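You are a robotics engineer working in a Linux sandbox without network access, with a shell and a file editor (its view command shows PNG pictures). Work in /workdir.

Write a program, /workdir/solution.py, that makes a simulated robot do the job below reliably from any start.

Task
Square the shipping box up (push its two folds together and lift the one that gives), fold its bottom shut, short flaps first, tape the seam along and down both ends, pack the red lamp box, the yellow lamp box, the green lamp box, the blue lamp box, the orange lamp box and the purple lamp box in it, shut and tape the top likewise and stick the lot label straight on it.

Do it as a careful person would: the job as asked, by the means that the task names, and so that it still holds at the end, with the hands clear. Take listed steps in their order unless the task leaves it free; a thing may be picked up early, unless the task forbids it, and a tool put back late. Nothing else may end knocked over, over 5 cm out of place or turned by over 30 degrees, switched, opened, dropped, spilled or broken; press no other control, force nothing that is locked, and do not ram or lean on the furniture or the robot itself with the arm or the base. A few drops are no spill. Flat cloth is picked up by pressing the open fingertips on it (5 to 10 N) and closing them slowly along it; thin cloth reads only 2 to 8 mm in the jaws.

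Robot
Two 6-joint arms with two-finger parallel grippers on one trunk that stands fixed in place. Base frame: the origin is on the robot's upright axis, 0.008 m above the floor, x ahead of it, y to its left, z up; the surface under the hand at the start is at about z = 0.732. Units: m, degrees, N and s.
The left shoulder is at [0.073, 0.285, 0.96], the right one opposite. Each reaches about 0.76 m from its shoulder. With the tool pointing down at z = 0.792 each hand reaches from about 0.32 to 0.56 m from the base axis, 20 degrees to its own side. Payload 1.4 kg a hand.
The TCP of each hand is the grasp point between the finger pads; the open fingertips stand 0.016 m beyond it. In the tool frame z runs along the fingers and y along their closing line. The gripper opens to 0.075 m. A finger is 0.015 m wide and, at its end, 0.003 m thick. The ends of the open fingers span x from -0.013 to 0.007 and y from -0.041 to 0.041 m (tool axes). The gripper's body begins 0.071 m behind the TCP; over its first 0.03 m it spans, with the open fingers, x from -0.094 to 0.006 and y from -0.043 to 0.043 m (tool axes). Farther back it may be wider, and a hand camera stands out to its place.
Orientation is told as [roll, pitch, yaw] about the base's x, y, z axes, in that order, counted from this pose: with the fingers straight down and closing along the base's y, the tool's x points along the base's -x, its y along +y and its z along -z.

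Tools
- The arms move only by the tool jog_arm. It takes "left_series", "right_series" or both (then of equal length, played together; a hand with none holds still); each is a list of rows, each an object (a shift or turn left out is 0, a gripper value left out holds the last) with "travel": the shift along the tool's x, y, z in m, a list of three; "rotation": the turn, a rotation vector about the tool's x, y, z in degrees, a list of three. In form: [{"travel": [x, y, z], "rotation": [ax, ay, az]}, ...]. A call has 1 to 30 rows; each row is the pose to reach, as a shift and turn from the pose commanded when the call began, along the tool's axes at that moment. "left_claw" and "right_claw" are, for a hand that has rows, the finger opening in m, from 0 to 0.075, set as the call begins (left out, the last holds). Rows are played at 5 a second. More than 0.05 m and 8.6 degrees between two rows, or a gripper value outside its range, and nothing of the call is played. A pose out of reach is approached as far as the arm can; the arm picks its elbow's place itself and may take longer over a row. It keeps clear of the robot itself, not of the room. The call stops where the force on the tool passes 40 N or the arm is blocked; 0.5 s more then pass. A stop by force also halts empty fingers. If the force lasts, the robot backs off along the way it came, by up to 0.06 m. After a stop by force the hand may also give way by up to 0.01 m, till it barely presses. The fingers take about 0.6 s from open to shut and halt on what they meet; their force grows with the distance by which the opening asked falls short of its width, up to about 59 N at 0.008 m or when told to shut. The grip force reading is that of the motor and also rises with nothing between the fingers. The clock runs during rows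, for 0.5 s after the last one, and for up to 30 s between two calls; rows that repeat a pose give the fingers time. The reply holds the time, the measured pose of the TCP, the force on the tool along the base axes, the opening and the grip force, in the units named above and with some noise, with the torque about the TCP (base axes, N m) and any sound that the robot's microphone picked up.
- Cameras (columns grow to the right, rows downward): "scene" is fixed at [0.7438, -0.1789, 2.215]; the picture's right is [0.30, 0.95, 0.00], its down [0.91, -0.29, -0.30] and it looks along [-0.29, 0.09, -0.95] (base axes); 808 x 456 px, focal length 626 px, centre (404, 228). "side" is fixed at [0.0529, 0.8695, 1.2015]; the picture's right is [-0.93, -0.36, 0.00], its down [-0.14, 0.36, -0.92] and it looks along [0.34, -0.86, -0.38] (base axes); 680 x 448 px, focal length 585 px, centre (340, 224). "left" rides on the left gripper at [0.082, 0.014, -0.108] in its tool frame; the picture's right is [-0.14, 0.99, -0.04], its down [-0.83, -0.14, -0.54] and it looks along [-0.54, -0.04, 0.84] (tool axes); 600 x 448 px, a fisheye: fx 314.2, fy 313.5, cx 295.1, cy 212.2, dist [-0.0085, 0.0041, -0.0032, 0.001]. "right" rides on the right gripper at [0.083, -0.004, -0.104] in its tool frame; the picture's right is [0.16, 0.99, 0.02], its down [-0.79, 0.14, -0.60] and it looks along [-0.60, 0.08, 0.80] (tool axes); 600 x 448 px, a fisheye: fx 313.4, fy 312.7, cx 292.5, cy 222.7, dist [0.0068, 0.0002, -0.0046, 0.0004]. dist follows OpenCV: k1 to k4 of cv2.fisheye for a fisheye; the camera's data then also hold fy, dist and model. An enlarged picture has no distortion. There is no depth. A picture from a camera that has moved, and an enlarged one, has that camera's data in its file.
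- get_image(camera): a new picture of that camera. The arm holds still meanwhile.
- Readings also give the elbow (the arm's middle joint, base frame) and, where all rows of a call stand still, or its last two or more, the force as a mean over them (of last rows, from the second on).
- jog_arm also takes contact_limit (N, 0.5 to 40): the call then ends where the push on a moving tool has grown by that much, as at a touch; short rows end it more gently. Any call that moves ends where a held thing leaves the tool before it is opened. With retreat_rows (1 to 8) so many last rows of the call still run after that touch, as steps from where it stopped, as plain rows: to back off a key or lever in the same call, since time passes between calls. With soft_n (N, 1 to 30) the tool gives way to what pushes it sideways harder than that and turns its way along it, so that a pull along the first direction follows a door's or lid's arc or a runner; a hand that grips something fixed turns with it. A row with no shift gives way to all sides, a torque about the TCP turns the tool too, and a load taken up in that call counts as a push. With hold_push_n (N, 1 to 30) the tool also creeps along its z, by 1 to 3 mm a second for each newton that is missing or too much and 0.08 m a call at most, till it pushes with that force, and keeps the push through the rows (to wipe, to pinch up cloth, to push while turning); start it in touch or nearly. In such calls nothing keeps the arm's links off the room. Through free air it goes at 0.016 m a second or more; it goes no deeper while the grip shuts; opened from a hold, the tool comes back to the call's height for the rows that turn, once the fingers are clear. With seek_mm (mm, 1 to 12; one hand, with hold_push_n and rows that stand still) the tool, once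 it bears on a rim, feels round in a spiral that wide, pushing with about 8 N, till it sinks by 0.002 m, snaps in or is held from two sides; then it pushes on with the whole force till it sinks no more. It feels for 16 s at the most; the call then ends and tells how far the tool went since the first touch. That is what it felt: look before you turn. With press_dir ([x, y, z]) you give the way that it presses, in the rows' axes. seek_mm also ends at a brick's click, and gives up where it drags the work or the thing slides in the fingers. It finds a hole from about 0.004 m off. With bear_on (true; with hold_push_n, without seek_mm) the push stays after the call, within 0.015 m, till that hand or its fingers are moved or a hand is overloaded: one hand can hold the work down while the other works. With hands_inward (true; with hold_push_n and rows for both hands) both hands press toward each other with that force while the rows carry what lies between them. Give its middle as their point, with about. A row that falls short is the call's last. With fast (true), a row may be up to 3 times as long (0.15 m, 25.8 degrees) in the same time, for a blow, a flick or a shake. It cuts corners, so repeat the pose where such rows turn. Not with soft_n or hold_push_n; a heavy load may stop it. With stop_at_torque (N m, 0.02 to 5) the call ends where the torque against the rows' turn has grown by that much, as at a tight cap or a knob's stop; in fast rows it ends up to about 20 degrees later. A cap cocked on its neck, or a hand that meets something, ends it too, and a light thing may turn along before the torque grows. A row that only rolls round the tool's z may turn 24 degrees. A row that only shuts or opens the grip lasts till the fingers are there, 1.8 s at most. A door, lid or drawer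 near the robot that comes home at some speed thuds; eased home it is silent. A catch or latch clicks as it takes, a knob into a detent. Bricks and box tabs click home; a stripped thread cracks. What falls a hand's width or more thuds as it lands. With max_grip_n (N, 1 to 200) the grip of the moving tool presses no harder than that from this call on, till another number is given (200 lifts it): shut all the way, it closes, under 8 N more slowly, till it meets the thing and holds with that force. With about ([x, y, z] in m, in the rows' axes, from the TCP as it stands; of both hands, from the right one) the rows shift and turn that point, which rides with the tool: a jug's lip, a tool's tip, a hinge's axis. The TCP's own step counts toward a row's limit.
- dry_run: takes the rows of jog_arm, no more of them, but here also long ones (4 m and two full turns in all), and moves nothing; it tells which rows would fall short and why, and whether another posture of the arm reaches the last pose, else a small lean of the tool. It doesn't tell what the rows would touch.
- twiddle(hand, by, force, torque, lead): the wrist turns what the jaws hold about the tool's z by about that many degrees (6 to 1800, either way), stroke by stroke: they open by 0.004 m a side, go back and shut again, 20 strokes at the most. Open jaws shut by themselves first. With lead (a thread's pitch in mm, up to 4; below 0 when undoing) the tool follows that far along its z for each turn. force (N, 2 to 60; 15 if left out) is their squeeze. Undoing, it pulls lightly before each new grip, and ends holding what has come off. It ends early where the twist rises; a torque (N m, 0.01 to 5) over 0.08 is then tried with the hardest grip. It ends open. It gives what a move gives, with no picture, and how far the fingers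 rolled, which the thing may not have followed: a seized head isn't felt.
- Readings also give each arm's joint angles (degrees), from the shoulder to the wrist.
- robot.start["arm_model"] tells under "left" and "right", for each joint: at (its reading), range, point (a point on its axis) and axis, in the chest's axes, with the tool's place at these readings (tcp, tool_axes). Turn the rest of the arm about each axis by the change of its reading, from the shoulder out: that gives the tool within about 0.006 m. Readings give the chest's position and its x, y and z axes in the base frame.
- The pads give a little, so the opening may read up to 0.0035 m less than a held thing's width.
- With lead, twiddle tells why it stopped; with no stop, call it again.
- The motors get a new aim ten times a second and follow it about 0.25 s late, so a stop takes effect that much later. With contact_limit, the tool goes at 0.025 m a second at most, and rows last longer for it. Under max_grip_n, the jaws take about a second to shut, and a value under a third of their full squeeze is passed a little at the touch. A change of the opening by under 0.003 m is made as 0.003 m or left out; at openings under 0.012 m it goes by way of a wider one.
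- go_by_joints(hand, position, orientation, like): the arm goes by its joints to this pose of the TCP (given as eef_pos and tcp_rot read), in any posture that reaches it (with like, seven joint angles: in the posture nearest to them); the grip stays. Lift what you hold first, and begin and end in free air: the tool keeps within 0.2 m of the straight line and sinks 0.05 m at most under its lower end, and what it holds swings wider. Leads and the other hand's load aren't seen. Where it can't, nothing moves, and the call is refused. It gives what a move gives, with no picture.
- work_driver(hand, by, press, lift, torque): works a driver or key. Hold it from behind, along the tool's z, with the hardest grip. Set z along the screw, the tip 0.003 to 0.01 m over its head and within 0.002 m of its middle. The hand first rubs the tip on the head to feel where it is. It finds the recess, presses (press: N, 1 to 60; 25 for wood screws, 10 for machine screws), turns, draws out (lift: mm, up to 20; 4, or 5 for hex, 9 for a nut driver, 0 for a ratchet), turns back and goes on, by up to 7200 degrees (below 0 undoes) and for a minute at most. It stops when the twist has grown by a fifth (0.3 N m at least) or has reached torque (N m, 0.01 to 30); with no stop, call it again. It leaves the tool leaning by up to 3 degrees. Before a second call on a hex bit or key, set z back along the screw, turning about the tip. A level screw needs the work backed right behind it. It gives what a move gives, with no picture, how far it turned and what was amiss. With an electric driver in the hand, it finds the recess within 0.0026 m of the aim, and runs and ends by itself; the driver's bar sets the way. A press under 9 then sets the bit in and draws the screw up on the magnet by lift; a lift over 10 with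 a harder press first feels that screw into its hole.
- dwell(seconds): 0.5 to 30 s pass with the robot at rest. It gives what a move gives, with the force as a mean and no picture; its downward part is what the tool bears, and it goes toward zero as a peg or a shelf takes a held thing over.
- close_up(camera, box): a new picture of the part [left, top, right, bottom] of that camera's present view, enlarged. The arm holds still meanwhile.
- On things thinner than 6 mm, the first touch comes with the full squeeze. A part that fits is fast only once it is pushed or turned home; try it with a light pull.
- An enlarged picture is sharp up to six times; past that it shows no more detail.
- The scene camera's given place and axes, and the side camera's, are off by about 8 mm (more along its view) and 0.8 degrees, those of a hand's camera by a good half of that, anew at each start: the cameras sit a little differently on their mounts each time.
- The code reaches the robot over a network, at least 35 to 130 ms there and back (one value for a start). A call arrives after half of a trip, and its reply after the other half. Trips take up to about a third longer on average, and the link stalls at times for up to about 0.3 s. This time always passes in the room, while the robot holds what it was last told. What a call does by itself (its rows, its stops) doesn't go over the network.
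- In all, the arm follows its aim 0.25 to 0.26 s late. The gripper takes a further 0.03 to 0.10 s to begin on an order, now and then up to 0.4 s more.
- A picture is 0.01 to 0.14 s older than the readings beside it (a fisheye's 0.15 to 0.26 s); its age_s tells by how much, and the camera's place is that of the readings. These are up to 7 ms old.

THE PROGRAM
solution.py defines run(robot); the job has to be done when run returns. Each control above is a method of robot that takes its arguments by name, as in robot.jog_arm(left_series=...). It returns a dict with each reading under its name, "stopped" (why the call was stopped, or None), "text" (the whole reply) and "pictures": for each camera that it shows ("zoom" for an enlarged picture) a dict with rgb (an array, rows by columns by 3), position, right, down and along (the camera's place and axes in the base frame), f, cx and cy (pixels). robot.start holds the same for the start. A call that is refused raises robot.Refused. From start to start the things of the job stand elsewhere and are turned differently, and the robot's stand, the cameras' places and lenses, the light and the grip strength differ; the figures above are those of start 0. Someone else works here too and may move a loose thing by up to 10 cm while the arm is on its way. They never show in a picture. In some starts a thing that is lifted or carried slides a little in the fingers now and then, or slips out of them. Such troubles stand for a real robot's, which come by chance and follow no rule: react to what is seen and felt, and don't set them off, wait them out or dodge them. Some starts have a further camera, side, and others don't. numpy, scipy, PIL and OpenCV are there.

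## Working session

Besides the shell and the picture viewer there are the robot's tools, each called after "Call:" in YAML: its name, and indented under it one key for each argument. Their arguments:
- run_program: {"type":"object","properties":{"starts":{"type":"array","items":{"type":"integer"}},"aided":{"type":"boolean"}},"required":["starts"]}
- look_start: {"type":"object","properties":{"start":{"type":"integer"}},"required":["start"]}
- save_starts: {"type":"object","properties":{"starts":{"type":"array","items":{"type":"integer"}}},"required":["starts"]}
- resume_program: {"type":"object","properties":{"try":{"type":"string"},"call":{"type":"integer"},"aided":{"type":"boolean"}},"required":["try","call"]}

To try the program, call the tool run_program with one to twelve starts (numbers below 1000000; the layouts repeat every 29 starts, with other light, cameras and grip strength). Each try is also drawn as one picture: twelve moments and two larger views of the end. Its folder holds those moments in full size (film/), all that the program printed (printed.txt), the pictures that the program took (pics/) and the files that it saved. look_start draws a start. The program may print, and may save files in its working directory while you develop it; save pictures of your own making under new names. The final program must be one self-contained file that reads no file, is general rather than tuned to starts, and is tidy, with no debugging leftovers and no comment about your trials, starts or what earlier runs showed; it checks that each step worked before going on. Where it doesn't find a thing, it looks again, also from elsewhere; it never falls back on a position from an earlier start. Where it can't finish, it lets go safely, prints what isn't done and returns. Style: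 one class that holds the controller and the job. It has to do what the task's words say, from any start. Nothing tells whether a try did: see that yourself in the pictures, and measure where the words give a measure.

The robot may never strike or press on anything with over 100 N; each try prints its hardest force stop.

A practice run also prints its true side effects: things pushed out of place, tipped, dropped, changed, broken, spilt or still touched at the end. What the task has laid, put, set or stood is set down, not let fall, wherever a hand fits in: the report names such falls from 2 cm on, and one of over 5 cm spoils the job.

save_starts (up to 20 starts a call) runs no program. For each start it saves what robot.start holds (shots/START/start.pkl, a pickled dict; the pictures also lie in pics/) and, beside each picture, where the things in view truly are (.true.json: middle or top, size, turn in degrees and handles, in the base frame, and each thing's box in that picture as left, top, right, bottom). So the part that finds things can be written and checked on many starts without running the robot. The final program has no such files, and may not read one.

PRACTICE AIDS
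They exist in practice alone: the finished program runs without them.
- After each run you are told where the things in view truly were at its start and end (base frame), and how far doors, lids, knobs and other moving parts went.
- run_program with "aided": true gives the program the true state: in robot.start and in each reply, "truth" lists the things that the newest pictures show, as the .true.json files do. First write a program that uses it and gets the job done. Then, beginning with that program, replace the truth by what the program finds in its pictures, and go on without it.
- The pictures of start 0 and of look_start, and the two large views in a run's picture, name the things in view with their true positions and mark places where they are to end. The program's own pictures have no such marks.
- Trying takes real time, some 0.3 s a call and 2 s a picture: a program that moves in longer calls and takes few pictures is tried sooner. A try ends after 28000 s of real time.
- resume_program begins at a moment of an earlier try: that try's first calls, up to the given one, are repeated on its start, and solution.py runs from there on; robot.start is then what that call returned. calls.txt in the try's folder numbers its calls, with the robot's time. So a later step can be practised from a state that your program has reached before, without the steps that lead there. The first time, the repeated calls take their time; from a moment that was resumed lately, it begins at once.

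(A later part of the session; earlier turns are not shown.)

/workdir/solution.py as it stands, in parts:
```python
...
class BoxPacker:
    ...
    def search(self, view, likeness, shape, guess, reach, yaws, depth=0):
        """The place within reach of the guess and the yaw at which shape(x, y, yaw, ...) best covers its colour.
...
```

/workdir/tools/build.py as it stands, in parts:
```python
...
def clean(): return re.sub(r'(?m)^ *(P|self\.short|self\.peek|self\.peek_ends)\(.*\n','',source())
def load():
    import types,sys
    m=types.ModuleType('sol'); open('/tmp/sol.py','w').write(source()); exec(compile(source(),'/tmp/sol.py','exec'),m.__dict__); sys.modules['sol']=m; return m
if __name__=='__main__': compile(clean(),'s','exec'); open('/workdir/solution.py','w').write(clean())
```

```bash
cd /workdir; sed -n 1330,1790p solution.py
```

```text
        return place_of(max((self.choose(score, [(0.3, 0.6), azimuths, turn], 12, 8)
                             for azimuths in ((-15, 20), (20, 55)) for turn in turns), key=score))

    def lay_gun_ready(self, hold):
        """Shifts the gun if it is hard to take with this hold where it lies, and easier elsewhere."""
        present = self.gun_ease(self.places["gun"], hold)
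        if present < 0.8:
            place = self.parking_place(hold)
            if min(self.shifting(place)[1], self.gun_ease(place, hold)) > max(-1, present + 0.1):
                self.shift_gun(place)

    def put_gun_back(self):
        """Lays the gun where it was found. If the box stands in the way, that is slid aside."""
        spot = self.gun_blocks(*self.lying_gun(self.home))
        if min(block_gap(wire(spot), block) for block in self.obstacles["box"]) < 0.04:
            self.obstacles["spot"] = spot
            aside = self.packing_place()
            del self.obstacles["spot"]
            self.slide_box(aside)
        self.shift_gun(self.home)
        self.stand_back("left")
        miss = self.locate("gun", "left") - self.home
        self.expect(np.linalg.norm(miss[:2]) < 0.03 and abs(wrap(miss[2])) < 15, "the tape gun doesn't lie in its place")

    # ------------------------------------------------------------------ squaring the carton up

    def fold_aims(self, place, points, tilts=(28, 15), squeeze=0, down=0, across=0):
        """Aims with the shut fingertips on the two folds, which lie at these points (along u, up)."""
        u, a = mix(place[2], X, Y), mix(place[2], Y, -X)
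        tips = [vec(*place[:2], self.table) + along * u + across * a + up * Z for along, up in points]
        push = squeeze * unit(tips[1] - tips[0])
        return {hand: self.leaned(hand, aim(tip, spin(-SIDE[hand] * tilt * a) @ frame(-Z, -u), force), u, range(8, 45, 7))
                for hand, tip, tilt, force in zip(HANDS, tips, tilts, (push - down * Z, -push))}

    def opening_aims(self, place, rise, tip):
        """The right wall has risen off the table by rise degrees, and the front wall by tip.

        While the folds are sharp, the tips aim under them, so that any slipping takes them deeper.
        """
        hinge = vec(LENGTH / 2 + 0.002, np.interp(rise, (42, 75), (-0.012, 0.002)))
        points = [hinge + 0.222 * mix(tip, -X, Y)[:2], hinge + 0.15 * mix(rise, X, Y)[:2]]
        tilts = np.interp(tip, (0, 15, 55), (28, 34, 45)), np.interp(rise, (28, 56, 90), (15, 30, 46))
        return self.fold_aims(place, points, tilts, np.interp(rise, (32, 56, 75), (8, 4.5, 3)))

    def lift_aim(self, crease, yaw, pitch, skew, depth=0.047):
        """A pinch on a long flap that points down toward its crease by pitch degrees."""
        u, inward = mix(yaw, X, Y), mix(pitch, mix(yaw, Y, -X), -Z)
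        return aim(crease - (FLAP - depth) * inward, frame(mix(skew, inward, u), np.cross(u, inward)))

    def upper_crease(self, place):
        corner = place[3] if len(place) > 3 else 90
        return (vec(*place[:2], self.table + 1.5 * BOARD) + WIDTH * mix(corner, mix(place[2], X, Y), Z)
                - HEIGHT / 2 * mix(place[2], Y, -X))

    def lift_ease(self, place, pitch, skew):
        aims = [self.lift_aim(self.upper_crease(place), place[2], pitch, skew, depth) for depth in (0.047, -0.02)]
        return self.ease("left", aims, ("carton", "arm"), 0.05) - (pitch + abs(skew)) / 200

    @staticmethod
    def sliding_way(start, end):
        """Places on the flat carton's way, which first leads off from the things at its right."""
        return [start[:3], *np.linspace(start[:3] - 0.015 * mix(start[2], X, Y), end, 4)]

    def squaring_ease(self, place):
        """How well the carton can be brought to a place and opened there."""
        gaps = [self.gap(wire(self.lying_carton(*step)[6:]), ("carton", "table"))
                for step in self.sliding_way(self.places["carton"], place)]
        free = min(1, gaps[-1] / 0.025, self.on_map(self.inland, place) / 0.02 - 3) + 100 * min(0, min(gaps) - min(gaps[0], 0.015))
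        if free < 0:
            return free - 9
        steps = [self.fold_aims(place, FOLDS + vec((-0.011, 0), (0.011, 0)), down=5)]
        steps += [self.opening_aims(place, *angles) for angles in ((30, 0), (56, 34), (90, 53), (90, 0))]
        lift = max(self.lift_ease(place, pitch, skew) for pitch, skew in ((8, 14), (20, 20)))
        return free + self.ease_of_both(steps, ["carton"]) + lift - 2 * np.linalg.norm((place - SQUARING) * (1, 1, 0.003))

    def reach_folds(self, plan):
        """Sets the fingertips down beside the flat carton, after a last look.

        plan gives their hold: their tilts and their place across. This returns that hold, or None where they can't get down.
        """
        outside = FOLDS + vec((-0.011, 0.003), (0.011, 0.003))
        for _ in range(4):
            before, hold = self.places["carton"], plan()
            for hand, goal in self.fold_aims(before, outside + (0, 0.1), **hold).items():
                self.travel(hand, goal, 0)
            place = self.locate("carton", "left")
            above, beside = (self.fold_aims(place, outside + (0, up), **hold) for up in (0.1, 0))
            if (all(np.linalg.norm(self.pose(hand).p - above[hand].p) < 0.015 for hand in HANDS) and not self.things_moved()
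                    and self.ease_of_both([beside], ["carton"]) > 0):
                self.move_both([above, beside], 0.012)
                return hold
        return None

    def slide_carton(self, end):
        """Takes the flat carton between the fingertips and slides it to a place."""
        def hold_of(numbers):
            return {"tilts": numbers[:2], "across": numbers[2]}

        def score(numbers):
            steps = [self.fold_aims(place, FOLDS + vec((-0.011, 0), (0.011, 0)), **hold_of(numbers))
                     for place in self.sliding_way(self.places["carton"], end)]
            footing = min(self.on_map(self.inland, aims["left"].p) for aims in steps)
            return (self.ease_of_both(steps, ["carton"]) + min(1, footing / 0.02)
                    - np.abs(numbers - (15, 3, -0.02)) @ (0.005, 0.005, 1))

        hold = self.reach_folds(lambda: hold_of(self.choose(score, [(-10, 22), (-25, 10), (-0.115, 0.04)], 8, 6)))
        if hold is None:
            return
        way = self.sliding_way(self.places["carton"], end)
        beside = [self.fold_aims(way[0], FOLDS + vec((-out, 0), (out, 0.003)), down=2, **hold) for out in (0.011, -0.001)]
        self.move_both(beside, 0.005)
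        self.move_both([self.fold_aims(place, FOLDS + vec((0, 0), (0, 0.003)), squeeze=4, down=1.5, **hold) for place in way])
        self.move_both([self.fold_aims(end, FOLDS + vec((-0.011, up), (0.011, up)), **hold) for up in (0.004, 0.1)])
        self.note("carton", vec(*end, *self.places["carton"][3:]))

    def folds_held(self, place):
        """Whether the carton is still between the fingertips: if one slips off, the left one runs on."""
        return (self.pose("left").p[:2] - place[:2]) @ mix(place[2], X, Y)[:2] < FOLDS[0, 0] + 0.008

    def touch_right_fold(self, place, height):
        """Sets the right fingertips against the fold's edge at a height that is measured up from the table."""
        def aims(out, up, squeeze=0):
            return self.fold_aims(place, FOLDS + vec((0, 0), (out, up)), squeeze=squeeze, down=3)

        self.move_both([aims(0.01, 0.003), aims(0.01, -0.009)], 0.005)
        tip = self.pose("right")
        wanted = min(tip.p[2] - self.table, 0.003) + height - np.abs(tip.R[2]) @ (0.0065, 0.006, 0)
        up = wanted + 0.001
        for _ in range(4):
            self.move_both([aims(0.008, up), aims(-0.001, up), aims(0, up, 5)], 0.004)
            miss = self.table + wanted - self.pose("right").p[2]
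            if abs(miss) < 0.0013 or not self.folds_held(place):
                break
            up += 0.8 * miss
        return self.folds_held(place)

    def crack_open(self, place, gape):
        """Lifts the right fold a little and pushes the folds together. It tells whether the carton gave."""
        def apart():
            return np.linalg.norm(self.pose("left").p - self.pose("right").p)

        self.move_both([self.fold_aims(place, FOLDS + vec((-0.011, 0), (0.011, 0.003)), down=3)], 0.005)
        for _ in range(3):
            if gape > 15:
                self.move_both([self.opening_aims(place, gape, 0)], 0.005)
            elif not self.touch_right_fold(place, next(self.fold_heights)):
                break
            if gape > 24:
                return True
            lying, flat = {hand: arm.goal for hand, arm in self.arms.items()}, apart()
            raised = [FOLDS[0], FOLDS[0] + flat * mix(12, X, Y)[:2]]
            self.move_both([{hand: goal._replace(force=1.6 * goal.force) for hand, goal in lying.items()}])
            for squeeze in range(8, 27, 3):
                self.move_both([self.fold_aims(place, raised, squeeze=squeeze, down=3 + squeeze / 8)] * 2, 0.008, 3)
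                if apart() < flat - 0.002 - 0.0007 * squeeze:
                    return apart() > flat - 0.003 * squeeze
            self.move_both([self.fold_aims(place, raised, squeeze=5, down=3), lying], 0.008, 3)
        return False

    def squaring_place(self):
        """Where the carton can best be opened. Lamp boxes that leave no good place are first set aside."""
        for spare in (3, 2, 1, 0):
            best = self.choose(self.squaring_ease, [(0.39, 0.53), (-0.08, 0.28), (-115, -60)], 12, 14)
            if self.squaring_ease(best) > 2.62 or not spare:
                return best
            self.set_aside(min(HUES, key=lambda name: np.linalg.norm(self.places[name][:2] - SQUARING[:2])))

    def gape(self):
        """The angle by which the lying carton stands open."""
        place = self.places["carton"]
        return place[3] if len(place) > 3 else 0

    def square_up(self):
        """Opens the carton so far past square that it springs back to square. It tells whether it did."""
        best = self.squaring_place()
        if self.gape() < 30 and self.squaring_ease(best) > self.squaring_ease(self.places["carton"][:3]) + 0.06:
            self.slide_carton(best)
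        if self.reach_folds(dict) is None or self.squaring_ease(self.places["carton"][:3]) < 1:
            return False
        place, gape = self.places["carton"][:3], self.gape()
        gave = self.crack_open(place, gape)
        if gave:
            self.move_both([self.opening_aims(place, max(rise, gape), tip)
                            for rise, tip in ((30, 0), (32, 15), (42, 27), (56, 34), (75, 40), (90, 45), (90, 53))])
            self.call("dwell", seconds=8)
            self.move_both([self.opening_aims(place, 90, tip) for tip in (45, 30, 20, 10, 0)])
            self.note("carton", vec(*place, 90))
        u = mix(place[2], X, Y)
        self.move_both([{hand: shifted(self.arms[hand].goal, by)
                         for hand, by in zip(HANDS, (0.03 * Z - 0.025 * u, 0.02 * Z + 0.04 * gave * u))}])
        for hand in HANDS:
            self.stand_back(hand)
        opened = self.locate("carton", "left", vec(*place, 90), 0.16)
        self.note("carton", opened[:3] if opened[3] < 9 else opened)
        return opened[3] > 82

    def stand_up(self):
        """Takes the lying carton by a bottom flap and stands it on its top flaps."""
        place, target = self.places["carton"], self.work_place()
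        pitch, skew = self.choose(lambda angles: self.lift_ease(place, *angles), [(5, 25), (12, 22)])
        crease, yaw = self.upper_crease(place), place[2]
        pinch = self.lift_aim(crease, yaw, pitch, skew)
        self.travel("left", shifted(pinch, -0.075 * mix(yaw, Y, -X)), 0.05)
        self.move({"left": [pinch]})
        self.grip("left", 0)
        a = mix(target[2], Y, -X)
        edge = vec(*target[:2], self.table + 0.011) - 0.06 * a
        arc = [self.lift_aim(edge + 0.241 * mix(angle + 39.5, -a, Z), target[2], 66, skew) for angle in (63, 72, 82, 92)]
        self.move({"left": [self.lift_aim(crease + 0.11 * Z, yaw, 50, skew), shifted(arc[0], 0.02 * Z)]}, 0.012)
        self.move({"left": arc[:1]}, 0.004)
        self.grip("left", 0.035)
        self.move({"left": arc[1:]}, 0.008)
        self.move({"left": [shifted(arc[-1], 0.07 * Z - 0.01 * a)]})
        del self.obstacles["carton"]
        self.note("box", target)
        self.stand_back("left")
        self.locate("box", "left")

    # ------------------------------------------------------------------ shutting the flaps

    def on_box(self, goal, place=None):
        """An aim that is given from the middle of the box's rim, in the base frame."""
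        place = self.places["box"] if place is None else place
        R = spin(place[2] * Z)
        return Aim(vec(*place[:2], self.table + self.rim) + R @ goal.p, *(R @ part for part in goal[1:]))

    def work(self, ways, step=0.01, turn=6, claws=None):
        """Like move, for aims on the box."""
        self.move({hand: [self.on_box(goal) for goal in way] for hand, way in ways.items()}, step, turn, claws)

    def fold(self, ways, flaps, highest=0.008, step=0.01):
        """Like work, to fold the flaps to these angles. It tells whether the first hand got down and the box stayed."""
        hand, before = next(iter(ways)), self.places["box"]
        self.work(ways, step, 4)
        self.flaps = flaps
        self.follow_box()
        miss, moved = self.pose(hand).p - self.arms[hand].goal.p, (self.places["box"] - before)[:2]
        return -0.014 < miss[2] < highest and np.linalg.norm(moved) < highest + 0.014

    @staticmethod
    def slant(flap, slope, skew):
        """Tool axes with the side of the shut fingers sloping down over a flap, and skewed along its crease."""
        under = -mix(slope, Z, flap.outward)
        R = frame(mix(FINGER_TAPER, mix(skew, mix(slope, flap.outward, -Z), flap.along), under), under)
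        return R if R[:, 0] @ flap.along < 0 else R @ spin(180 * Z)

    def on_edge(self, flap, angle, force, up=0):
        """A sloping finger that presses straight down on a flap's edge folds it without pushing the box away."""
        edge = flap.crease + FLAP * mix(angle, Z, -flap.outward) + up * Z
        tip = edge + 0.027 * mix(flap.slope, flap.outward, -Z) + 0.003 * mix(flap.slope, Z, flap.outward)
        return aim(tip, self.slant(flap, flap.slope, flap.skew), -force * mix(10 * (angle < 48), Z, flap.outward), edge)

    def on_face(self, flap, angle, force, slope, skew, up=0):
        tip = flap.crease + 0.054 * mix(angle, Z, -flap.outward) + (BOARD + up) * Z
        return aim(tip, self.slant(flap, slope, skew), -force * mix(max(0, 80 - angle), Z, flap.outward))

    @staticmethod
    def bar(lean, force, along=0.02, up=0.002, swing=0):
        """The right fingertips on the back flap. As they lean over, the fingers lie across the front flap too."""
        R, point = spin(-swing * (Y + Z)) @ frame(mix(lean, -Z, Y), -X), vec(along, 0.022, up)
        return aim(point - 0.005 * R[:, 0], R, -force * Z, point)

    def short_stroke(self, flap, firm=1, bent=False):
        """The way of the finger that creases a short flap, which stands upright or is already bent."""
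        lead = ((30, 0, 0.05), (30, 0, 0.005), (44, 3.5)) if bent else ((0, 0, 0.04), (0, 0, 0.005), (4, 8), (14, 11.5), (29, 9), (44, 7.2))
        over = 108 if self.rim == ON_FLAPS else 100
        return ([self.on_edge(flap, *step) for step in (*lead, (62, 6.3 * firm))]
                + [self.on_face(flap, angle, force * firm, slope, 16) for angle, force, slope in ((78, 6.3, 43), (92, 5.7, 54), (over, 5.4, 58))])

    def flap_strokes(self):
        """The ways of the hands that shut the flaps."""
        def wing(angle, tilt, force=0, at=0, off=ZERO):
            R = spin(6 * Z) @ spin(27 * X) @ frame(mix(tilt, -Z, -X), Y)
            point = LEFT_FLAP.crease + 0.062 * mix(angle, Z, X) + vec(0, (28 - tilt) / 2500, 0.003) + off
            return aim(point + 0.008 * R[:, 0], R, -force * Z, vec(at, *point[1:]))

        long, clear = ((0, 0, 0.04), (0, 0, 0.005), (5, 10), (15, 15), (30, 13), (47, 11)), 0.009 * Y
        return SimpleNamespace(
            both=[wing(55, 30, off=clear + 0.05 * Z), wing(55, 25, off=clear + 0.005 * Z), wing(60, 25, 2, -0.05, clear),
                  wing(80, 25, 3.5, -0.05, clear), wing(90, 28, 4.5, -0.035, clear / 2), wing(92, 34, 5.5, -0.015), wing(92, 39, 6.3, -0.008)],
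            off_both=[wing(88, 41, off=vec(*off)) for off in (ZERO, (0.012, -0.012, 0.03), (0.08, -0.035, 0.1))],
            back=[self.on_edge(BACK_FLAP, *step) for step in long],
            back_on=[self.on_edge(BACK_FLAP, angle, 12) for angle in (50, 55, 62)],
            back_down=[self.on_edge(BACK_FLAP, 72, 13), self.on_face(BACK_FLAP, 85, 12, 30, 52), self.on_face(BACK_FLAP, 92, 12, 45, 48)],
            off_back=[self.on_face(BACK_FLAP, 90, 0, 48, 48), self.on_face(BACK_FLAP, 80, 0, 45, 50, 0.02), self.on_edge(BACK_FLAP, 20, 0, 0.05)],
            hold=[self.bar(38, 0, 0.04, 0.1), self.bar(29, 0, up=0.04), self.bar(25, 0, up=0.004), self.bar(25, 11)],
            front=[self.on_edge(FRONT_FLAP, *step) for step in (*long, (65, 10))]
            + [self.on_face(FRONT_FLAP, 80, 9, 42, 52), self.on_face(FRONT_FLAP, 92, 9, 55, 48)],
            bar=[self.bar(lean, 11) for lean in (35, 50, 65, 80)],
            off_front=[self.on_face(FRONT_FLAP, angle, 0, 55, 48, up) for angle, up in ((90, 0), (80, 0.02), (80, 0.1))])

    def keep_box_at(self, place):
        if np.linalg.norm((self.places["box"] - place)[:3] * (1, 1, 0.002)) > 0.027:
            self.slide_box(place)

    def crease_short_flap(self, hand, flap, place):
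        """Folds the short flap that lies across from a hand in so far that it springs only part way back."""
        firm, bent = 1, False
        for _ in range(4):
            self.keep_box_at(place)
            way = self.short_stroke(flap, firm, bent)
            self.approach("box", lambda place: {hand: self.on_box(way[0], place)})
            if self.fold({hand: way}, (0, 56, 0, 56 * (hand == "right"))):
                steps = (75, 2, 58, 16), (55, 0, 58, 25), (45, 0, 58, 30, 0.01), (45, 0, 50, 35, 0.06)
                return self.work({hand: [self.on_face(flap, *step) for step in steps]}, 0.015)
            firm, bent = firm + 0.2 * (self.above_aim(hand) > 0.008), True
            self.move({hand: [shifted(self.pose(hand), up * Z) for up in (0, 0.11)]})
            self.follow_box()
        raise RuntimeError(f"the {OTHER[hand]} flap doesn't fold")

    def hold_short_flaps(self, strokes, place):
        """Lays the side of the right hand across both short flaps."""
        self.keep_box_at(place)
        self.approach("box", lambda place: {"right": self.on_box(strokes.both[0], place)})
        if self.fold({"right": strokes.both}, (0, 90, 0, 90)):
            return True
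        self.work({"right": strokes.both[2::-1]})
        self.flaps = 0, 56, 0, 56
        return False

    def shut_flaps(self):
        """Folds the short flaps in and the long ones over them. The right hand stays on to hold these down."""
        strokes, place = self.flap_strokes(), self.places["box"]
        self.crease_short_flap("left", RIGHT_FLAP, place)
        self.stand_back("left")
        self.crease_short_flap("right", LEFT_FLAP, place)
        self.insist(partial(self.hold_short_flaps, strokes, place), "the short flaps don't stay down")
        self.travel("left", self.on_box(strokes.back[0]), 0)
        self.expect(self.fold({"left": strokes.back}, (0, 90, 40, 90), 0.02), "the back flap doesn't fold")
        self.work({"left": strokes.back_on, "right": strokes.off_both}, 0.015)
        self.expect(self.fold({"left": strokes.back_down}, (0, 90, 90, 90), 0.02, 0.008), "the back flap doesn't go down")
        self.nudge_box()
        self.travel("right", self.on_box(strokes.hold[0]), 0.02)
        self.work({"right": strokes.hold}, 0.012)
        self.work({"left": strokes.off_back}, 0.015)
        self.follow_box()
        self.travel("left", self.on_box(strokes.front[0]))
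        self.expect(self.fold({"left": strokes.front}, (90, 90, 90, 90), 0.014), "the front flap doesn't fold")
        self.work({"right": strokes.bar}, 0.015)
        self.work({"left": strokes.off_front, "right": [self.bar(80, 17)] * 3}, 0.015)

    # ------------------------------------------------------------------ taping

    def tape_strokes(self, hold, skew=0):
        """The ways of the gun's roller: up the right wall, along the seam, down the left wall, and away to cut.

        It is to lie flat on the end walls, which may stand askew.
        """
        def roller(along, up, lean, force=ZERO, across=0):
            R, point = spin(skew * (up < 0) * Z) @ frame(-Y, mix(lean, X, Z)), vec(along, across, up)
            return aim(point + R @ (hold.p - ROLLER), R @ hold.R, self.firmness * force, point)

        def astride(out, up, force=ZERO):
            inward = mix(45, -Z, -X)
            return aim(vec(LENGTH / 2 + BOARD + out, 0, up) + 0.015 * inward, frame(mix(28, inward, Y), X - Z) @ spin(180 * Z), force)

        def lifted(lean, *off):
            return shifted(self.bar(lean, 0, 0.01, 0.016, 16), vec(*off))

        steeper, end = (6, -0.05) if self.rim == ON_BOTTOM else (0, -0.058)  # the top's tape ends where the bottom's does
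        return SimpleNamespace(
            across=[roller(-0.2, 0.07, 35), roller(0.15, 0.07, 32), roller(0.15, 0, 22)],
            start=[roller(0.145, -0.025, 14), roller(0.138, -0.044, 14), roller(0.126, -0.044, 14)],
            up=[roller(0.114, up, 14, -7.5 * X) for up in (-0.044, end - 0.003, -0.008)],
            onto=[roller(0.127, 0.004, 15), roller(0.118, 0.027, 16)],
            press=[roller(0.09, 0.025, 11), roller(0.087, 0.013, 10)]
            + [roller(along, 0.013, 10, -10 * Z) for along in (0.087, 0.087, 0.097, 0.097, 0.083)],
            onward=[roller(along, 0.013, 10, -10 * Z) for along in (0.072, 0.06)],
            along=[roller(along, 0.013, lean, -8 * Z) for along, lean in ((0.078, 18), (0.06, 22), (0.02, 28), (-0.09, 28))]
            + [roller(-0.09, 0.013, 42, -8 * Z)],
            over=[roller(-0.1, 0.013, 45, -7 * Z), roller(-0.106, 0.016, 48), roller(-0.138, 0.014, 50),
                  roller(-0.138, -0.01, 51), roller(-0.131, -0.025, 52)],
            down=[roller(-0.126, up, 52, 7.5 * X - pull * Z) for up, pull in ((-0.023, 0), (-0.014, 0), (-0.024, 1.5), (end, 1.5))],
            off=[roller(-0.126, end, 52), roller(-0.145, -0.053, 45), roller(-0.16, -0.055, 25)],
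            cut=[roller(along, -0.06, 40, across=0.03) for along in (-0.18, -0.2, -0.22, -0.24)],
            hold=[self.bar(80, 19, swing=13)],
            give_way=[self.bar(82, 0, swing=16), lifted(84, 0, 0, 0), lifted(84 - steeper, -0.01, -0.115, 0),
                      lifted(84 - 2 * steeper, 0.017, -0.124, -0.04)],
            hold_end=[astride(0.025, 0.03), astride(-0.001, 0.004), astride(-0.001, 0, -2 * X - 12 * Z)])

    def taping_ease(self, place, hold):
        """Like ease, for the left hand's reach to both ends and for the right arm's distance from it and from the trunk."""
        def commanded(hand, goal):
            arm, q = self.arms[hand], self.posture(hand, goal)[0]
            return self.balls(hand, q + self.give(hand, q, goal) - arm.offsets, 0.02, False) - (*arm.shift, 0)

        strokes = self.tape_strokes(hold)
        holding, aside, *aims = (self.on_box(goal, place) for goal in (
            strokes.hold[0], strokes.give_way[-1], strokes.start[1], *strokes.up[1:], strokes.press[2], strokes.down[-1]))
        room = min(self.room("left", goal) for goal in aims[1:])
        if room < -6:
            return room
        holder = commanded("right", holding)
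        gaps = [ball_gap(commanded("left", goal), holder) for goal in aims[:4]]
        gaps.append(block_gap(commanded("right", aside)[8:], self.obstacles["robot"][0]) + 0.008)
        return min(1, (room + 3) / 12, (min(gaps) - 0.018) / 0.018)

    def work_place(self):
        """Where the box can best be shut and taped."""
        def score(numbers):
            place = vec(*numbers, 90)
            lane = rod(*(self.on_box(aim(vec(along, 0, -0.06), DOWN), place).p for along in (-0.25, 0.16)), 0.03)
            free = min(1, self.gap(wire(self.standing_box(place)[::3]), apart) / 0.03, self.on_map(self.inland, place) / 0.02 - 4,
                       self.gap(lane, (*apart, "gun")) / 0.005)
            rooms = vec(*(self.room(hand, self.on_box(goal, place)) for hand, goal in hardest))
            taping = min(max(self.taping_ease(place + drift + spread, hold) for hold in self.gun_holds(True))
                         for spread in ((0.004, -0.005, 3, 0), (-0.004, 0.004, -3, 0)))
            return 2 * free + np.minimum(rooms / 10, 0.8).sum() + 2 * taping - np.abs(numbers - (0.435, 0.05, -72)) @ (2, 2, 0.005)

        strokes, apart = self.flap_strokes(), ("carton", "box", "table")
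        drift = (-0.002, -0.01, 3, 0) if self.rim == ON_FLAPS else (0.001, -0.018, 9, 0)  # as the flaps are folded
        hardest = [("right", goal) for goal in (self.short_stroke(LEFT_FLAP)[-1], *strokes.both[2::4], strokes.hold[-1])]
        hardest += [("left", goal) for goal in (*self.short_stroke(RIGHT_FLAP)[2::6], strokes.front[3])]
        return vec(*self.choose(score, [(0.41, 0.5), (-0.05, 0.14), (-88, -60)], 10, 6), 90)

    def nudge_box(self):
        """The right hand pushes the box back to the left, as far as the folding has shifted it out of the tape gun's reach."""
        def ease(by):
            shifts = (vec(*(by + spread) * mix(place[2], X, Y), 0) for spread in (-0.004, 0.004))
            return min(0.3, *(max(self.taping_ease(place - shift, hold) for hold in self.gun_holds(True)) for shift in shifts))

        for _ in range(3):
            place = self.places["box"]
            by = max((0, 0.012, 0.02, 0.03, 0.04), key=lambda by: ease(by) - 20 * by)
            if not by:
                return
            steps = (0, 0.03), (0, 0.008), (0, 0), (3, 0), (6, 0), (9, 0), (9, -by), (9, -by), (5, -by), (0, -by), (0, 0.03 - by)
            first, *way = (self.end_aims(place, 0, 0.09, *step)["right"] for step in steps)
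            self.travel("right", first, 0)
            self.move({"right": way}, 0.006)
            self.follow_box()

    def unroll(self, ways):
        """Like work. It tells how often tape was heard to come off the roll, and 0 if it was heard to part."""
        before = len(self.heard)
        self.work(ways, 0.006)
        return self.heard[before:].count("rip") * ("snap" not in self.heard[before:])

    def roller_miss(self):
        """How far the roller stands from its aim, along the box's axes."""
        arm, pose = self.arms["left"], self.pose("left")
        return (pose.p - arm.goal.p + (pose.R - arm.goal.R) @ arm.load.point) @ spin(self.places["box"][2] * Z)

    def roller_height(self):
        pose = self.pose("left")
        return (pose.p + pose.R @ self.arms["left"].load.point)[2] - self.table - self.rim

    def aligned_strokes(self, up=0):
        """The strokes for the present hold: shifted up, and across the seam by what the scene camera sees the roll stand off."""
        def shape(shift):
            return [roll + shift @ spin(self.places["box"][2] * Z).T]

        load, pose = self.arms["left"].load, self.pose("left")
        rim, R = HUB + 0.0545 * mix(np.arange(0, 360, 15)[:, None], X, Y), pose.R @ load.hold.R.T
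        roll = pose.p + (np.vstack([rim - 0.024 * Z, rim + 0.024 * Z]) - load.hold.p) @ R.T
        view = self.look("scene", self.patch(roll.mean(0), 0.12, 0.12, 0.12).reshape(-1, 3))
        view.watched = "left"
        shift, met = self.fit([view], [self.only_hue(view, "yellow")], shape, ZERO, (0.008, 0.008, 0.002), (24, 12, 5))
        hold = shifted(load.hold, 1.4 * shift[1] * (met > 0.3) * Z + up * R[2])
        load.point = (ROLLER - hold.p) @ hold.R
        return self.tape_strokes(hold, self.places["box"][3] - 90)
```

```bash
cd /workdir; sed -n 1790,2230p solution.py
```

```text
        return self.tape_strokes(hold, self.places["box"][3] - 90)

    def roll_on_wall(self, way, holding):
        """Presses the roller on while the right hand backs the box, and rolls it along the wall where that is felt to be.

        It tells whether the tape was heard to stick well down the wall.
        """
        def ramp(goal, shares):
            self.work({"left": [Aim(*goal[:2], share * goal.force, share * goal.moment) for share in shares],
                       "right": [holding._replace(force=holding.force - 0.67 * share * goal.force * X) for share in shares]},
                      claws={"right": min(0.06, self.arms["right"].claw + 0.0035)})  # so that the fingers don't wedge on the box

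        ramp(way[0], (0.15, 0.3, 0.3, 0.5, 0.65, 0.8, 1, 1))
        place, stuck = self.places["box"], False
        felt = vec(*self.roller_miss()[0] * mix(place[2], X, Y), 0)
        self.note("box", place + felt)
        for goal in self.between({"left": way}, 0.0105, 6, {"left": way[0]})["left"]:
            before = self.roller_height()
            if self.unroll({"left": [goal]}) and (before + self.roller_height()) / 2 < -0.028:
                stuck = True
        ramp(way[-1], (0.8, 0.6, 0.4, 0.2, 0))
        self.note("box", place + felt / 2)
        return stuck

    def bring_gun(self, hold):
        """Brings the gun across the box. If it has slid in the fingers, it is laid down again, and this tells False."""
        if not self.arms["left"].load:
            self.lay_gun_ready(hold)
            if not self.take_gun(hold):
                return False
            across = self.tape_strokes(self.arms["left"].load.hold).across
            self.travel("left", self.on_box(across[0]))
            self.work({"left": across}, 0.03)
        seated = alike(self.present_hold(), self.arms["left"].load.first_hold, 0.004, 4)
        if not seated:
            self.take_gun_back()
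        return seated

    def take_gun_back(self):
        self.work({"left": self.tape_strokes(self.arms["left"].load.hold).across[1::-1]}, 0.03)
        self.set_down("left", self.places["gun"], 0.05)

    def tape_right_end(self, hold):
        """Starts the tape on the right wall and rolls it over the edge. It tells whether the tape stuck all the way."""
        self.insist(partial(self.bring_gun, hold), "the tape gun doesn't stay seated in the fingers", 5)
        strokes, aside = self.aligned_strokes(), 0
        self.work({"left": strokes.start})
        if self.roll_on_wall(strokes.up, strokes.hold[-1]):
            cuts = self.heard.count("snap")
            self.work({"left": strokes.onto}, 0.006)
            for across in (0, 0.004, -0.004):
                stuck = any(self.unroll({"left": [goal._replace(p=goal.p + (across - aside) * Y) for goal in way]})
                            for way in (strokes.press, strokes.onward[:1], strokes.onward[1:]))
                _, aside, above = self.roller_miss()
                if stuck and above > -0.012 and self.heard.count("snap") == cuts:
                    return strokes
            self.work({"left": strokes.press[1::-1]})
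        self.work({"left": [shifted(strokes.across[1], 0.04 * Z), strokes.across[2]]}, 0.015)
        self.follow_box()
        self.firmness = min(1.4, self.firmness + 0.2)
        return None

    def hold_right_end(self, strokes):
        """Sets the right fingers astride the box's right edge. It tells whether they rest on it."""
        self.follow_box()
        self.travel("right", self.on_box(strokes.hold_end[0]), 0.032)
        self.work({"right": strokes.hold_end})
        return self.above_aim("right") > -0.03

    def tape_left_end(self):
        """Rolls the tape from the seam's end down the left wall. It tells whether the tape stuck."""
        for spare in (2, 1, 0):
            self.present_hold()
            strokes = self.aligned_strokes(np.clip(1.3 * (self.roller_height() - 0.0065), -0.005, 0.008))
            self.work({"left": strokes.over})
            stuck = self.roll_on_wall(strokes.down, strokes.hold_end[-1])
            if stuck or not spare:
                return stuck
            self.firmness = min(1.4, self.firmness + 0.2)
            self.work({"left": [strokes.off[1], *strokes.over[:0:-1], shifted(strokes.along[-1], 0.01 * (X + Z)), strokes.along[-1]]})

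    def cut_tape(self, strokes):
        """Draws the gun off the left wall till its blade is heard to part the tape."""
        cuts = self.heard.count("snap")
        self.work({"left": strokes.off})
        for goal in strokes.cut:
            if self.heard.count("snap") == cuts:
                self.work({"left": [goal]})
        return self.heard.count("snap") > cuts

    def lay_strip(self):
        """Tapes the seam and both ends while the right hand holds the box. It tells whether the strip went on in one piece."""
        def ease(hold):
            return 3 * self.taping_ease(self.places["box"], hold) + max(0, self.gun_ease(self.places["gun"], hold))

        self.stand_back("left")
        self.follow_box()
        hold = max(self.gun_holds(True), key=ease)
        strokes = self.tape_strokes(hold)
        if np.linalg.norm(self.pose("right").p - self.on_box(strokes.hold[0]).p) > 0.06:
            self.travel("right", self.on_box(strokes.give_way[1]), 0.02)
        self.work({"right": strokes.hold})
        self.follow_box()
        strokes = self.tape_right_end(hold) or self.tape_right_end(hold)
        if not strokes:
            self.take_gun_back()
            return False
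        cuts = self.heard.count("snap")
        self.work({"right": strokes.give_way}, 0.015)
        stuck = self.unroll({"left": strokes.along}) > 3
        self.insist(partial(self.hold_right_end, strokes), "the right hand gets no hold of the box")
        stuck &= self.tape_left_end()
        whole = self.heard[:-2].count("snap") == cuts
        cut = self.cut_tape(strokes)
        self.work({"right": strokes.hold_end[::-1]}, claws={"right": 0.045})
        self.stand_back("right")
        self.set_down("left", self.places["gun"], 0.05)
        return stuck and whole and cut

    # ------------------------------------------------------------------ turning the box over and sliding it

    def end_aims(self, place, across, up, squeeze=0, out=0, down=0):
        """Aims with the shut fingertips against the two end walls, at a point across the box and up from the table."""
        u, a, toward = mix(place[2], X, Y), mix(place[2], Y, -X), mix((place[2] - 90) / 2, X, Y)
        point, ahead = vec(*place[:2], self.table + up) + across * a, mix(75, np.cross(Z, toward), -Z)
        return {hand: aim(point - side * (LENGTH / 2 + 0.007 + out) * u,
                          frame(mix(48, side * toward, ahead), -toward) @ spin(-25 * side * Z), side * squeeze * u - down * Z)
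                for hand, side in SIDE.items()}

    def clasp_box(self, across, up, squeeze):
        place = self.approach("box", lambda place: self.end_aims(place, across, up + 0.02, out=0.03))
        self.move_both([self.end_aims(place, across, up, out=out) for out in (0.012, 0)])
        self.move_both([self.end_aims(place, across, up, share * squeeze) for share in (0.3, 0.6, 1)])
        apart = np.linalg.norm(self.pose("left").p - self.pose("right").p)
        self.expect(abs(apart - LENGTH - 0.012) < 0.015, "the hands get no hold of the box")
        return place

    def leave_box(self, place, across, up):
        self.move_both([self.end_aims(place, across, up, squeeze) for squeeze in (7, 4, 0)]
                       + [self.end_aims(place, across, up, out=0.015), self.end_aims(place, across, up + 0.02, out=0.035)])
        self.note("box", place)
        for hand in HANDS:
            self.stand_back(hand)
        self.locate("box", "left")

    def slide_box(self, end):
        way = np.linspace(self.clasp_box(0, 0.085, 7), end, 4)
        self.move_both([self.end_aims(place, 0, 0.085, 7, down=0.7) for place in way], 0.008, 3)
        self.leave_box(end, 0, 0.085)

    def turn_over(self):
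        """Lifts the box below its middle, so that it swings over between the fingertips, and rolls it onto its bottom."""
        across, up = 0.03, ON_FLAPS / 2
        place = self.clasp_box(-across, up, 12)
        self.move_both([self.end_aims(place, *point, 12) for point in ((-0.015, 0.12), (0, 0.14), (0, 0.165))], 0.006)
        edge, radius = -WIDTH / 2 - BOARD, np.hypot(WIDTH / 2 + BOARD + across, up)
        arc = [vec(edge, 0) + radius * mix(angle, X, Y)[:2] for angle in (80, 70, 60, 50)]
        self.move_both([self.end_aims(place, arc[0][0], 0.165, 12)])
        self.move_both([self.end_aims(place, *point, 12) for point in (*arc, (across, up))], 0.006)
        self.rim, self.flaps = ON_BOTTOM, (0, 0, 0, 0)
        self.leave_box(place, across, up)

    # ------------------------------------------------------------------ packing

    @staticmethod
    def lamp_holds(height, leans):
        """Poses of the hand on the upper end of a lamp box, in its frame. Those for a long reach are less deep."""
        return [aim((0.078 - height / 2 - 0.012 * np.hypot(*R[:2, 2])) * Z + (TIP - 0.012 * (abs(lean) > 55)) * R[:, 2], R)
                for lean in leans for R in (spin(yaw * Z) @ spin(lean * Y) @ DOWN for yaw in range(0, 360, 90))]

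    def lamp_ease(self, name, place, hold, ignore=()):
        return self.ease("right", [self.grasp(name, place, hold, up) for up in (0, 0.08)], (name, *ignore), place[3] + 0.016)

    def best_lamp_hold(self, name, ignore=()):
        """An upright hold if one can be had; of equal ones, that which is nearest to the hand's pose."""
        def score(hold):
            turn = np.linalg.norm(unspin(self.grasp(name, place, hold).R @ self.pose("right").R.T))
            return self.lamp_ease(name, place, hold, ignore) + 0.45 * (hold.R[2, 2] < -0.99) - 0.3 * hold.R[2, 2] - turn / 2000

        place = self.places[name]
        leans = (45, -45, 55, -55) if place[5] else (0, 15, -15, 30, -30, 45, -45, -56, -66)
        return max(self.lamp_holds(place[4], leans), key=score)

    def take_lamp(self, name):
        side = self.places[name][3]
        return self.insist(partial(self.take, name, "right", partial(self.best_lamp_hold, name), side, 0.016, 12),
                           f"the hand gets no hold of the {title(name)}")

    def set_lamp_down(self, name, hold, rightward=0):
        """Stands the held lamp box where it can be taken upright: near its last place, or so far to the right of that."""
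        def place_of(numbers):
            return vec(*numbers, *last[3:5], 0)

        def score(numbers):
            place = place_of(numbers)
            free = min(1, self.on_map(self.inland, place) / 0.02 - 2.5, self.gap(wire([self.lamp_block(place)]), ["table"]) / 0.03)
            if free < 0.5:
                return free - 9
            upright = max(self.lamp_ease(name, place, other) for other in self.lamp_holds(place[4], [0]))
            return free + min(upright, self.lamp_ease(name, place, hold)) - np.linalg.norm((place - last)[:2] + (0, rightward))

        last = self.places[name]
        bounds = [(0.3, 0.56), (-0.55, -0.1 - rightward), (-180, 180)]
        self.set_down("right", place_of(self.choose(score, bounds, 7, 16)), last[3] + 0.016)

    def set_aside(self, name):
        self.set_lamp_down(name, self.take_lamp(name), 0.15)
        self.stand_back("right")

    def clear_way_to(self, name):
        """Sets aside the lamp boxes that keep the hand from this one."""
        place = self.locate(name, "right")
        if self.lamp_ease(name, place, self.best_lamp_hold(name)) < 0.4:
            goal = self.grasp(name, place, self.best_lamp_hold(name, HUES))
            hand = self.balls("right", self.posture("right", goal)[0], place[3] + 0.016)
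            for other in sorted(HUES.keys() & self.obstacles.keys() - {name}, key=lambda other: self.places[other][0]):
                if block_gap(hand, self.obstacles[other][0]) < 0.012:
                    self.set_aside(other)

    @staticmethod
    def way_in(slot, hold, height):
        """Aims that lower a lamp box into its slot. In the far row it leans, which leaves the fingers room."""
        along, across = slot
        far, camera = across > 0, 180 * (along < 0)
        steps = [(0.035, 0.21, 20), (0.03, 0.15, 13), (0.025, 0.1, 8), (0.035, 0.03, 8), (across, 0.004, 8)] if far else \
                [(across + 0.01, 0.21, 20), (across + 0.005, 0.15, 13), (across, 0.1, 4), (across, 0.03, 0), (across, 0.001, 0)]
        turn, floor = spin(90 * round((camera - heading(hold.R[:, 0])) / 90) * Z), BOARD * (1 + bool(along)) - ON_BOTTOM
        return [aim(vec(along, a, floor + up) + spin(lean * X) @ turn @ (hold.p + height / 2 * Z), spin(lean * X) @ turn @ hold.R)
                for a, up, lean in steps]

    def packing_place(self):
        """Where the right hand reaches all the slots, with room round the lamp boxes."""
        def score(numbers):
            place = vec(*numbers, 90)
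            way = [np.c_[walls[:, :3] @ spin(yaw * Z).T + (x, y, 0), walls[:, 3]]
                   for x, y, yaw, _ in np.linspace(self.places["box"], place, 7)[1:]]
            free = min(1, self.gap(way[-1], ("box", "table")) / 0.07, self.on_map(self.inland, place) / 0.02 - 4.5,
                       self.gap(np.vstack(way), ("box", "table", "spot")) / 0.003 - 4)
            room = min(self.room("right", self.on_box(goal, place)) for goal in aims)
            sliding = self.ease_of_both([self.end_aims(place, 0.015, 0.09, out=out) for out in (0, 0.035)], ["box"])
            return 2 * free + min(1, room / 8) + sliding - np.abs(place - self.places["box"]) @ (1, 1, 0.002, 0)

        hold, walls = self.lamp_holds(LAMP_HEIGHT, [0])[0], wire(self.standing_box(vec(0, 0, 0, 90))[::3])
        aims = [goal for slot in SLOTS for goal in self.way_in(slot, hold, LAMP_HEIGHT)[:3]]
        return vec(*self.choose(score, [(0.37, 0.5), (-0.14, 0.08), (-75, -42)], 10, 8), 90)

    def bring_box_to_lamps(self):
        """Slides the box to where it can be packed. Lamp boxes that it would crowd or cut off there are first set aside."""
        def free(name):
            walls, goal = self.standing_box(place), self.grasp(name, self.places[name], self.best_lamp_hold(name, (*HUES, "box")))
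            arm = self.balls("right", self.posture("right", goal)[0], 0.06)
            way = min(block_gap(arm, wall) for wall in walls) if goal.R[2, 2] > -0.8 else 1
            return min(way + 0.01, block_gap(wire(walls), self.obstacles[name][0]))

        for spare in (3, 2, 1, 0):
            self.things_moved()
            place = self.packing_place()
            name = min(HUES, key=free)
            if free(name) > 0.03 or not spare:
                break
            self.set_aside(name)
        self.slide_box(place)

    def lower_into_box(self, way):
        """Lowers the held lamp box along its way in. It tells whether it got past its neighbours."""
        self.follow_box()
        self.work({"right": way[:3]}, 0.02)
        self.work({"right": way[3:4]}, 0.012)
        free = self.above_aim("right") < 0.014
        self.work({"right": way[4:] if free else way[2::-1]}, 0.012)
        return free

    def pack(self, name, slot):
        """Stands a lamp box in its slot. One that can't be taken upright is first brought to where it can."""
        self.clear_way_to(name)
        for _ in range(3):
            hold = self.take_lamp(name)
            if hold.R[2, 2] < -0.99:
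                break
            self.set_lamp_down(name, hold)
        self.expect(self.arms["right"].load, f"the right hand gets no upright hold of the {title(name)}")
        side, height = self.places[name][3:5]
        way = self.way_in(slot, hold, height)
        self.travel("right", self.on_box(way[0]))
        self.insist(partial(self.lower_into_box, way), f"the {title(name)} doesn't go in")
        self.release("right", side + 0.01)
        self.work({"right": [shifted(way[-1], 0.03 * Z), way[2], shifted(way[1], 0.02 * Z)]}, 0.02)

    # ------------------------------------------------------------------ labelling

    @staticmethod
    def label_holds():
        """Pinches on the end of the label that juts from the feeder, in its frame."""
        return [aim(-0.032 * Y, frame(mix(skew, mix(pitch, Y, -Z), -X), side * mix(pitch, Z, Y)))
                for pitch in (24, 30, 36) for skew in (0, 10, -10, 20, 30, 45) for side in (1, -1)]

    @staticmethod
    def held_label(pose, hold):
        """The label as it sticks out of the fingers and droops."""
        R = pose.R @ hold.R.T @ spin((-7 - np.degrees(np.arcsin(abs(hold.R[1, 1])))) * X)
        return Block(pose.p - R @ hold.p, R, LABEL / 2)

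    def label_way(self, place, hold, steps):
        """Aims of the pinch that lie back and up from where it holds the label at a place."""
        return [shifted(self.grasp("label", place, hold, up), back * mix(place[2], -Y, X)) for back, up in steps]

    def label_place(self):
        """Where the label belongs: on the middle of a long flap, along the seam."""
        return vec(*self.on_box(aim(FLAP / 2 * Y, DOWN)).p[:2], self.places["box"][2] - 90, self.rim + 0.002)

    def seen_label_hold(self, hold):
        """The hold on the label as the scene camera shows it, if it does."""
        def slid(slide):
            return aim(hold.p + (*slide[:2], 0), spin(slide[2] * hold.R[:, 1]) @ hold.R)

        pose = self.pose("left")
        view = self.look("scene", self.patch(self.held_label(pose, hold).centre, 0.08, 0.08, 0.08).reshape(-1, 3))
        slide, met = self.fit([view], [self.paper(view, pose.p)], lambda slide: [corners(self.held_label(pose, slid(slide)))],
                              ZERO, (0.005, 0.003, 6), (32, 16, 8, 4))
        return slid(slide) if met > 0.45 else None

    def take_label(self):
        """Peels the label off its feeder, and tells the hold on it."""
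        def ease(hold):
            taking = self.ease("left", self.label_way(self.places["label"], hold, way_in + way_out), ["label"], 0.025, ("table", "feeder"))
            return min(taking, self.ease("left", self.label_way(self.label_place(), hold, [(0, 0.01), (0.05, 0.04)]), (), 0.012, ["box"]))

        way_in, way_out = [(0.035, 0.008), (0, -0.002)], [(-0.002, 0.015), (-0.008, 0.04), (0, 0.06), (0.02, 0.11)]
        for _ in range(3):
            self.locate("label", "left")
            hold = max(self.label_holds(), key=ease)
            place = self.approach("label", lambda place: {"left": self.label_way(place, hold, way_in)[0]}, 0.025)
            self.move({"left": self.label_way(place, hold, way_in)}, 0.008)
            self.grip("left", 0)
            self.move({"left": self.label_way(place, hold, way_out)}, 0.007)
            hold = self.seen_label_hold(hold)
            if hold:
                return hold
            self.grip("left", 0.025)
        raise RuntimeError("the left hand gets no hold of the label")

    def dab(self, along, across):
        """The way of the right fingertips down onto a spot of the label."""
        point = self.on_box(aim(vec(along, FLAP / 2 + across, 0.002), DOWN)).p
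        R = spin(heading(point - self.arms["right"].base) * Z) @ DOWN
        press = self.leaned("right", aim(point, R, -8 * Z), -R[:, 1], range(20, 55, 5))
        return [shifted(press, 0.015 * Z), shifted(press, ZERO), press]

    def stick_label(self):
        """Lays the label's free end on the box, holds that down while the pinch draws out, and presses it on all over."""
        self.locate("box", "right")
        hold = self.take_label()
        balls = wire([self.held_label(aim(ZERO, np.eye(3)), hold)])
        self.arms["left"].load = SimpleNamespace(name="label", weight=0, centre=ZERO, point=ZERO, balls=balls, hold=hold)
        self.approach("box", lambda _: {"left": self.label_way(self.label_place(), hold, [(-0.011, 0.07)])[0]})
        hold, place = self.seen_label_hold(hold) or hold, self.label_place()
        self.move({"left": self.label_way(place, hold, ((-0.011, 0.06), (-0.011, 0.04), (-0.004, 0.022), (0, 0.008)))}, 0.005)
        self.arms["left"].load = None
        dabs = [self.dab(along, across) for along in np.linspace(0.035, -0.038, 6) for across in (-0.014, 0.014)]
        self.travel("right", shifted(dabs[0][0], 0.02 * Z), 0)
        self.move({"right": self.dab(0.028, 0)})
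        self.grip("left", 0.012)
        self.move({"left": self.label_way(place, hold, ((0.02, 0.008), (0.06, 0.03)))}, 0.005)
        self.stand_back("left")
        self.move({"right": self.dab(0.028, 0)[::-1] + [goal for dab in dabs for goal in dab + dab[::-1]]}, 0.01)
        self.stand_back("right")
        seen = self.locate("label", "right", place, 0.04)
        self.expect(abs(wrap(seen[2] - self.locate("box", "right")[2] - 90, 180)) < 5, "the label doesn't lie straight")

    # ------------------------------------------------------------------ the job

    def steps(self):
        """What is to be done, how, and which hands may let go in order to begin it anew."""
        tape = partial(self.insist, self.lay_strip, "the tape doesn't go on in one piece")
        return [("find the things", self.survey, HANDS),
                ("lay the tape gun ready", lambda: self.shift_gun(self.parking_place()), HANDS),
                ("square the box up", partial(self.insist, self.square_up, "the carton doesn't open"), HANDS),
                ("stand it on its head", self.stand_up, ()),
                ("fold its bottom shut", self.shut_flaps, ()),
                ("tape its bottom", tape, ["left"]),
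                ("turn it over", self.turn_over, ()),
                ("bring it to the lamp boxes", self.bring_box_to_lamps, HANDS),
                *((f"pack the {title(name)}", partial(self.pack, name, slot), HANDS) for name, slot in zip(HUES, SLOTS)),
                ("slide the box back", lambda: self.slide_box(self.work_place()), HANDS),
                ("fold its top shut", self.shut_flaps, ()),
                ("tape its top", tape, ["left"]),
                ("put the tape gun back", self.put_gun_back, HANDS),
                ("stick the label on", self.stick_label, ())]

    def find_fallen(self):
        """Finds what has slipped out of a hand."""
        hand, name = self.fallen
        guess = vec(*self.pose(hand).p[:2], *self.places[name][2:])
        self.grip(hand, 0.05)
        self.stand_back(hand)
        self.locate(name, hand, guess, 0.25)

    def see_through(self, step, hands):
        """Does a step. It does it anew if a thing slips out of the fingers, and after other trouble if hands may let go."""
        for spare in (3, 2, 1, 0):
            try:
                return step()
            except InterruptedError:
                self.find_fallen()
            except (RuntimeError, self.robot.Refused) as trouble:
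                if not (hands and spare):
                    raise
                for hand in hands:
                    self.let_go(hand)
        raise RuntimeError("things keep slipping out of the fingers")

    def let_go(self, hand):
        """Sets down what a hand bears, or draws it off what it touches, and folds the arm away."""
        arm = self.arms[hand]
        if arm.load:
            self.set_down(hand, self.places[arm.load.name], min(OPEN, self.opening(hand) + 0.02))
        else:
            self.move({hand: [self.pose(hand)]})
            self.grip(hand, 0.03)
            self.move({hand: [shifted(arm.goal, 0.05 * Z - 0.03 * arm.goal.R[:, 2])]})
        self.stand_back(hand)

    def run(self):
        steps = self.steps()
        try:
            while steps:
                self.see_through(*steps[0][1:])
                del steps[0]
        except Exception as trouble:
            print(f"Stopped, as {trouble}. Not done: {', '.join(what for what, *_ in steps)}.")
            for hand in HANDS:
                with suppress(Exception):
                    self.let_go(hand)


def run(robot):
    BoxPacker(robot).run()
```

```bash
cd /workdir; grep -n "ANEW" -B4 -A3 src/90_job.py; cat > /tmp/lint.py <<'E'
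import ast,re,collections
src=open('/workdir/solution.py').read(); t=ast.parse(src)
words=collections.Counter(re.findall(r'[A-Za-z_]\w*',re.sub(r'"""[\s\S]*?"""|#.*','',src)))
for n in ast.walk(t):
    if isinstance(n,ast.FunctionDef):
        if words[n.name]<2: print('unused fn',n.name)
        st={x.id for x in ast.walk(n) if isinstance(x,ast.Name) and isinstance(x.ctx,ast.Store)}|{x.name for x in ast.walk(n) if isinstance(x,ast.ExceptHandler) and x.name}|{a.arg for a in n.args.args}
        ld={x.id for x in ast.walk(n) if isinstance(x,ast.Name) and isinstance(x.ctx,ast.Load)}
        u=st-ld-{'_'}
        if u: print(n.name,n.lineno,u)
for n in t.body:
    if isinstance(n,(ast.Assign)):
        for x in ast.walk(n):
            if isinstance(x,ast.Name) and isinstance(x.ctx,ast.Store) and words[x.id]<2: print('unused const',x.id)
    if isinstance(n,(ast.Import,ast.ImportFrom)):
        for a in n.names:
            if words[a.asname or a.name]<2: print('unused import',a.name)
at=collections.Counter((x.attr,type(x.ctx).__name__) for x in ast.walk(t) if isinstance(x,ast.Attribute))
for (a,c) in at:
    if c=='Store' and not at[a,'Load']: print('attr never read',a)
for x in ast.walk(t):
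    if isinstance(x,ast.Call) and getattr(x.func,'id','')=='SimpleNamespace':
        for k in x.keywords:
            if not at[k.arg,'Load']: print('ns never read',k.arg)
print(max(map(len,src.splitlines())), sum(len(l)>130 for l in src.splitlines()))
print([l for l in src.splitlines() if re.search(r'truth|print\(|open\(|trial[s ]|start \d|run \d',l)])
E
./py /tmp/lint.py
```

```text
34-            except InterruptedError:
35-                P("   FALLEN", self.fallen, self.pose(self.fallen[0]).p)
36-                self.find_fallen()
37-            except (RuntimeError, self.robot.Refused) as trouble:
38:                P("   ANEW", trouble)
39-                if not (hands and spare):
40-                    raise
41-                for hand in hands:
unused fn __init__
lift_aim 1374 {'self'}
see_through 2187 {'trouble'}
146 19
['            trial = goal._replace(R=spin(angle * axis) @ goal.R)', '                moved = shape(guess + trial * spreads)', '    def crack_open(self, place, gape):', '        gave = self.crack_open(place, gape)', '            print(f"Stopped, as {trouble}. Not done: {\', \'.join(what for what, *_ in steps)}.")']
```

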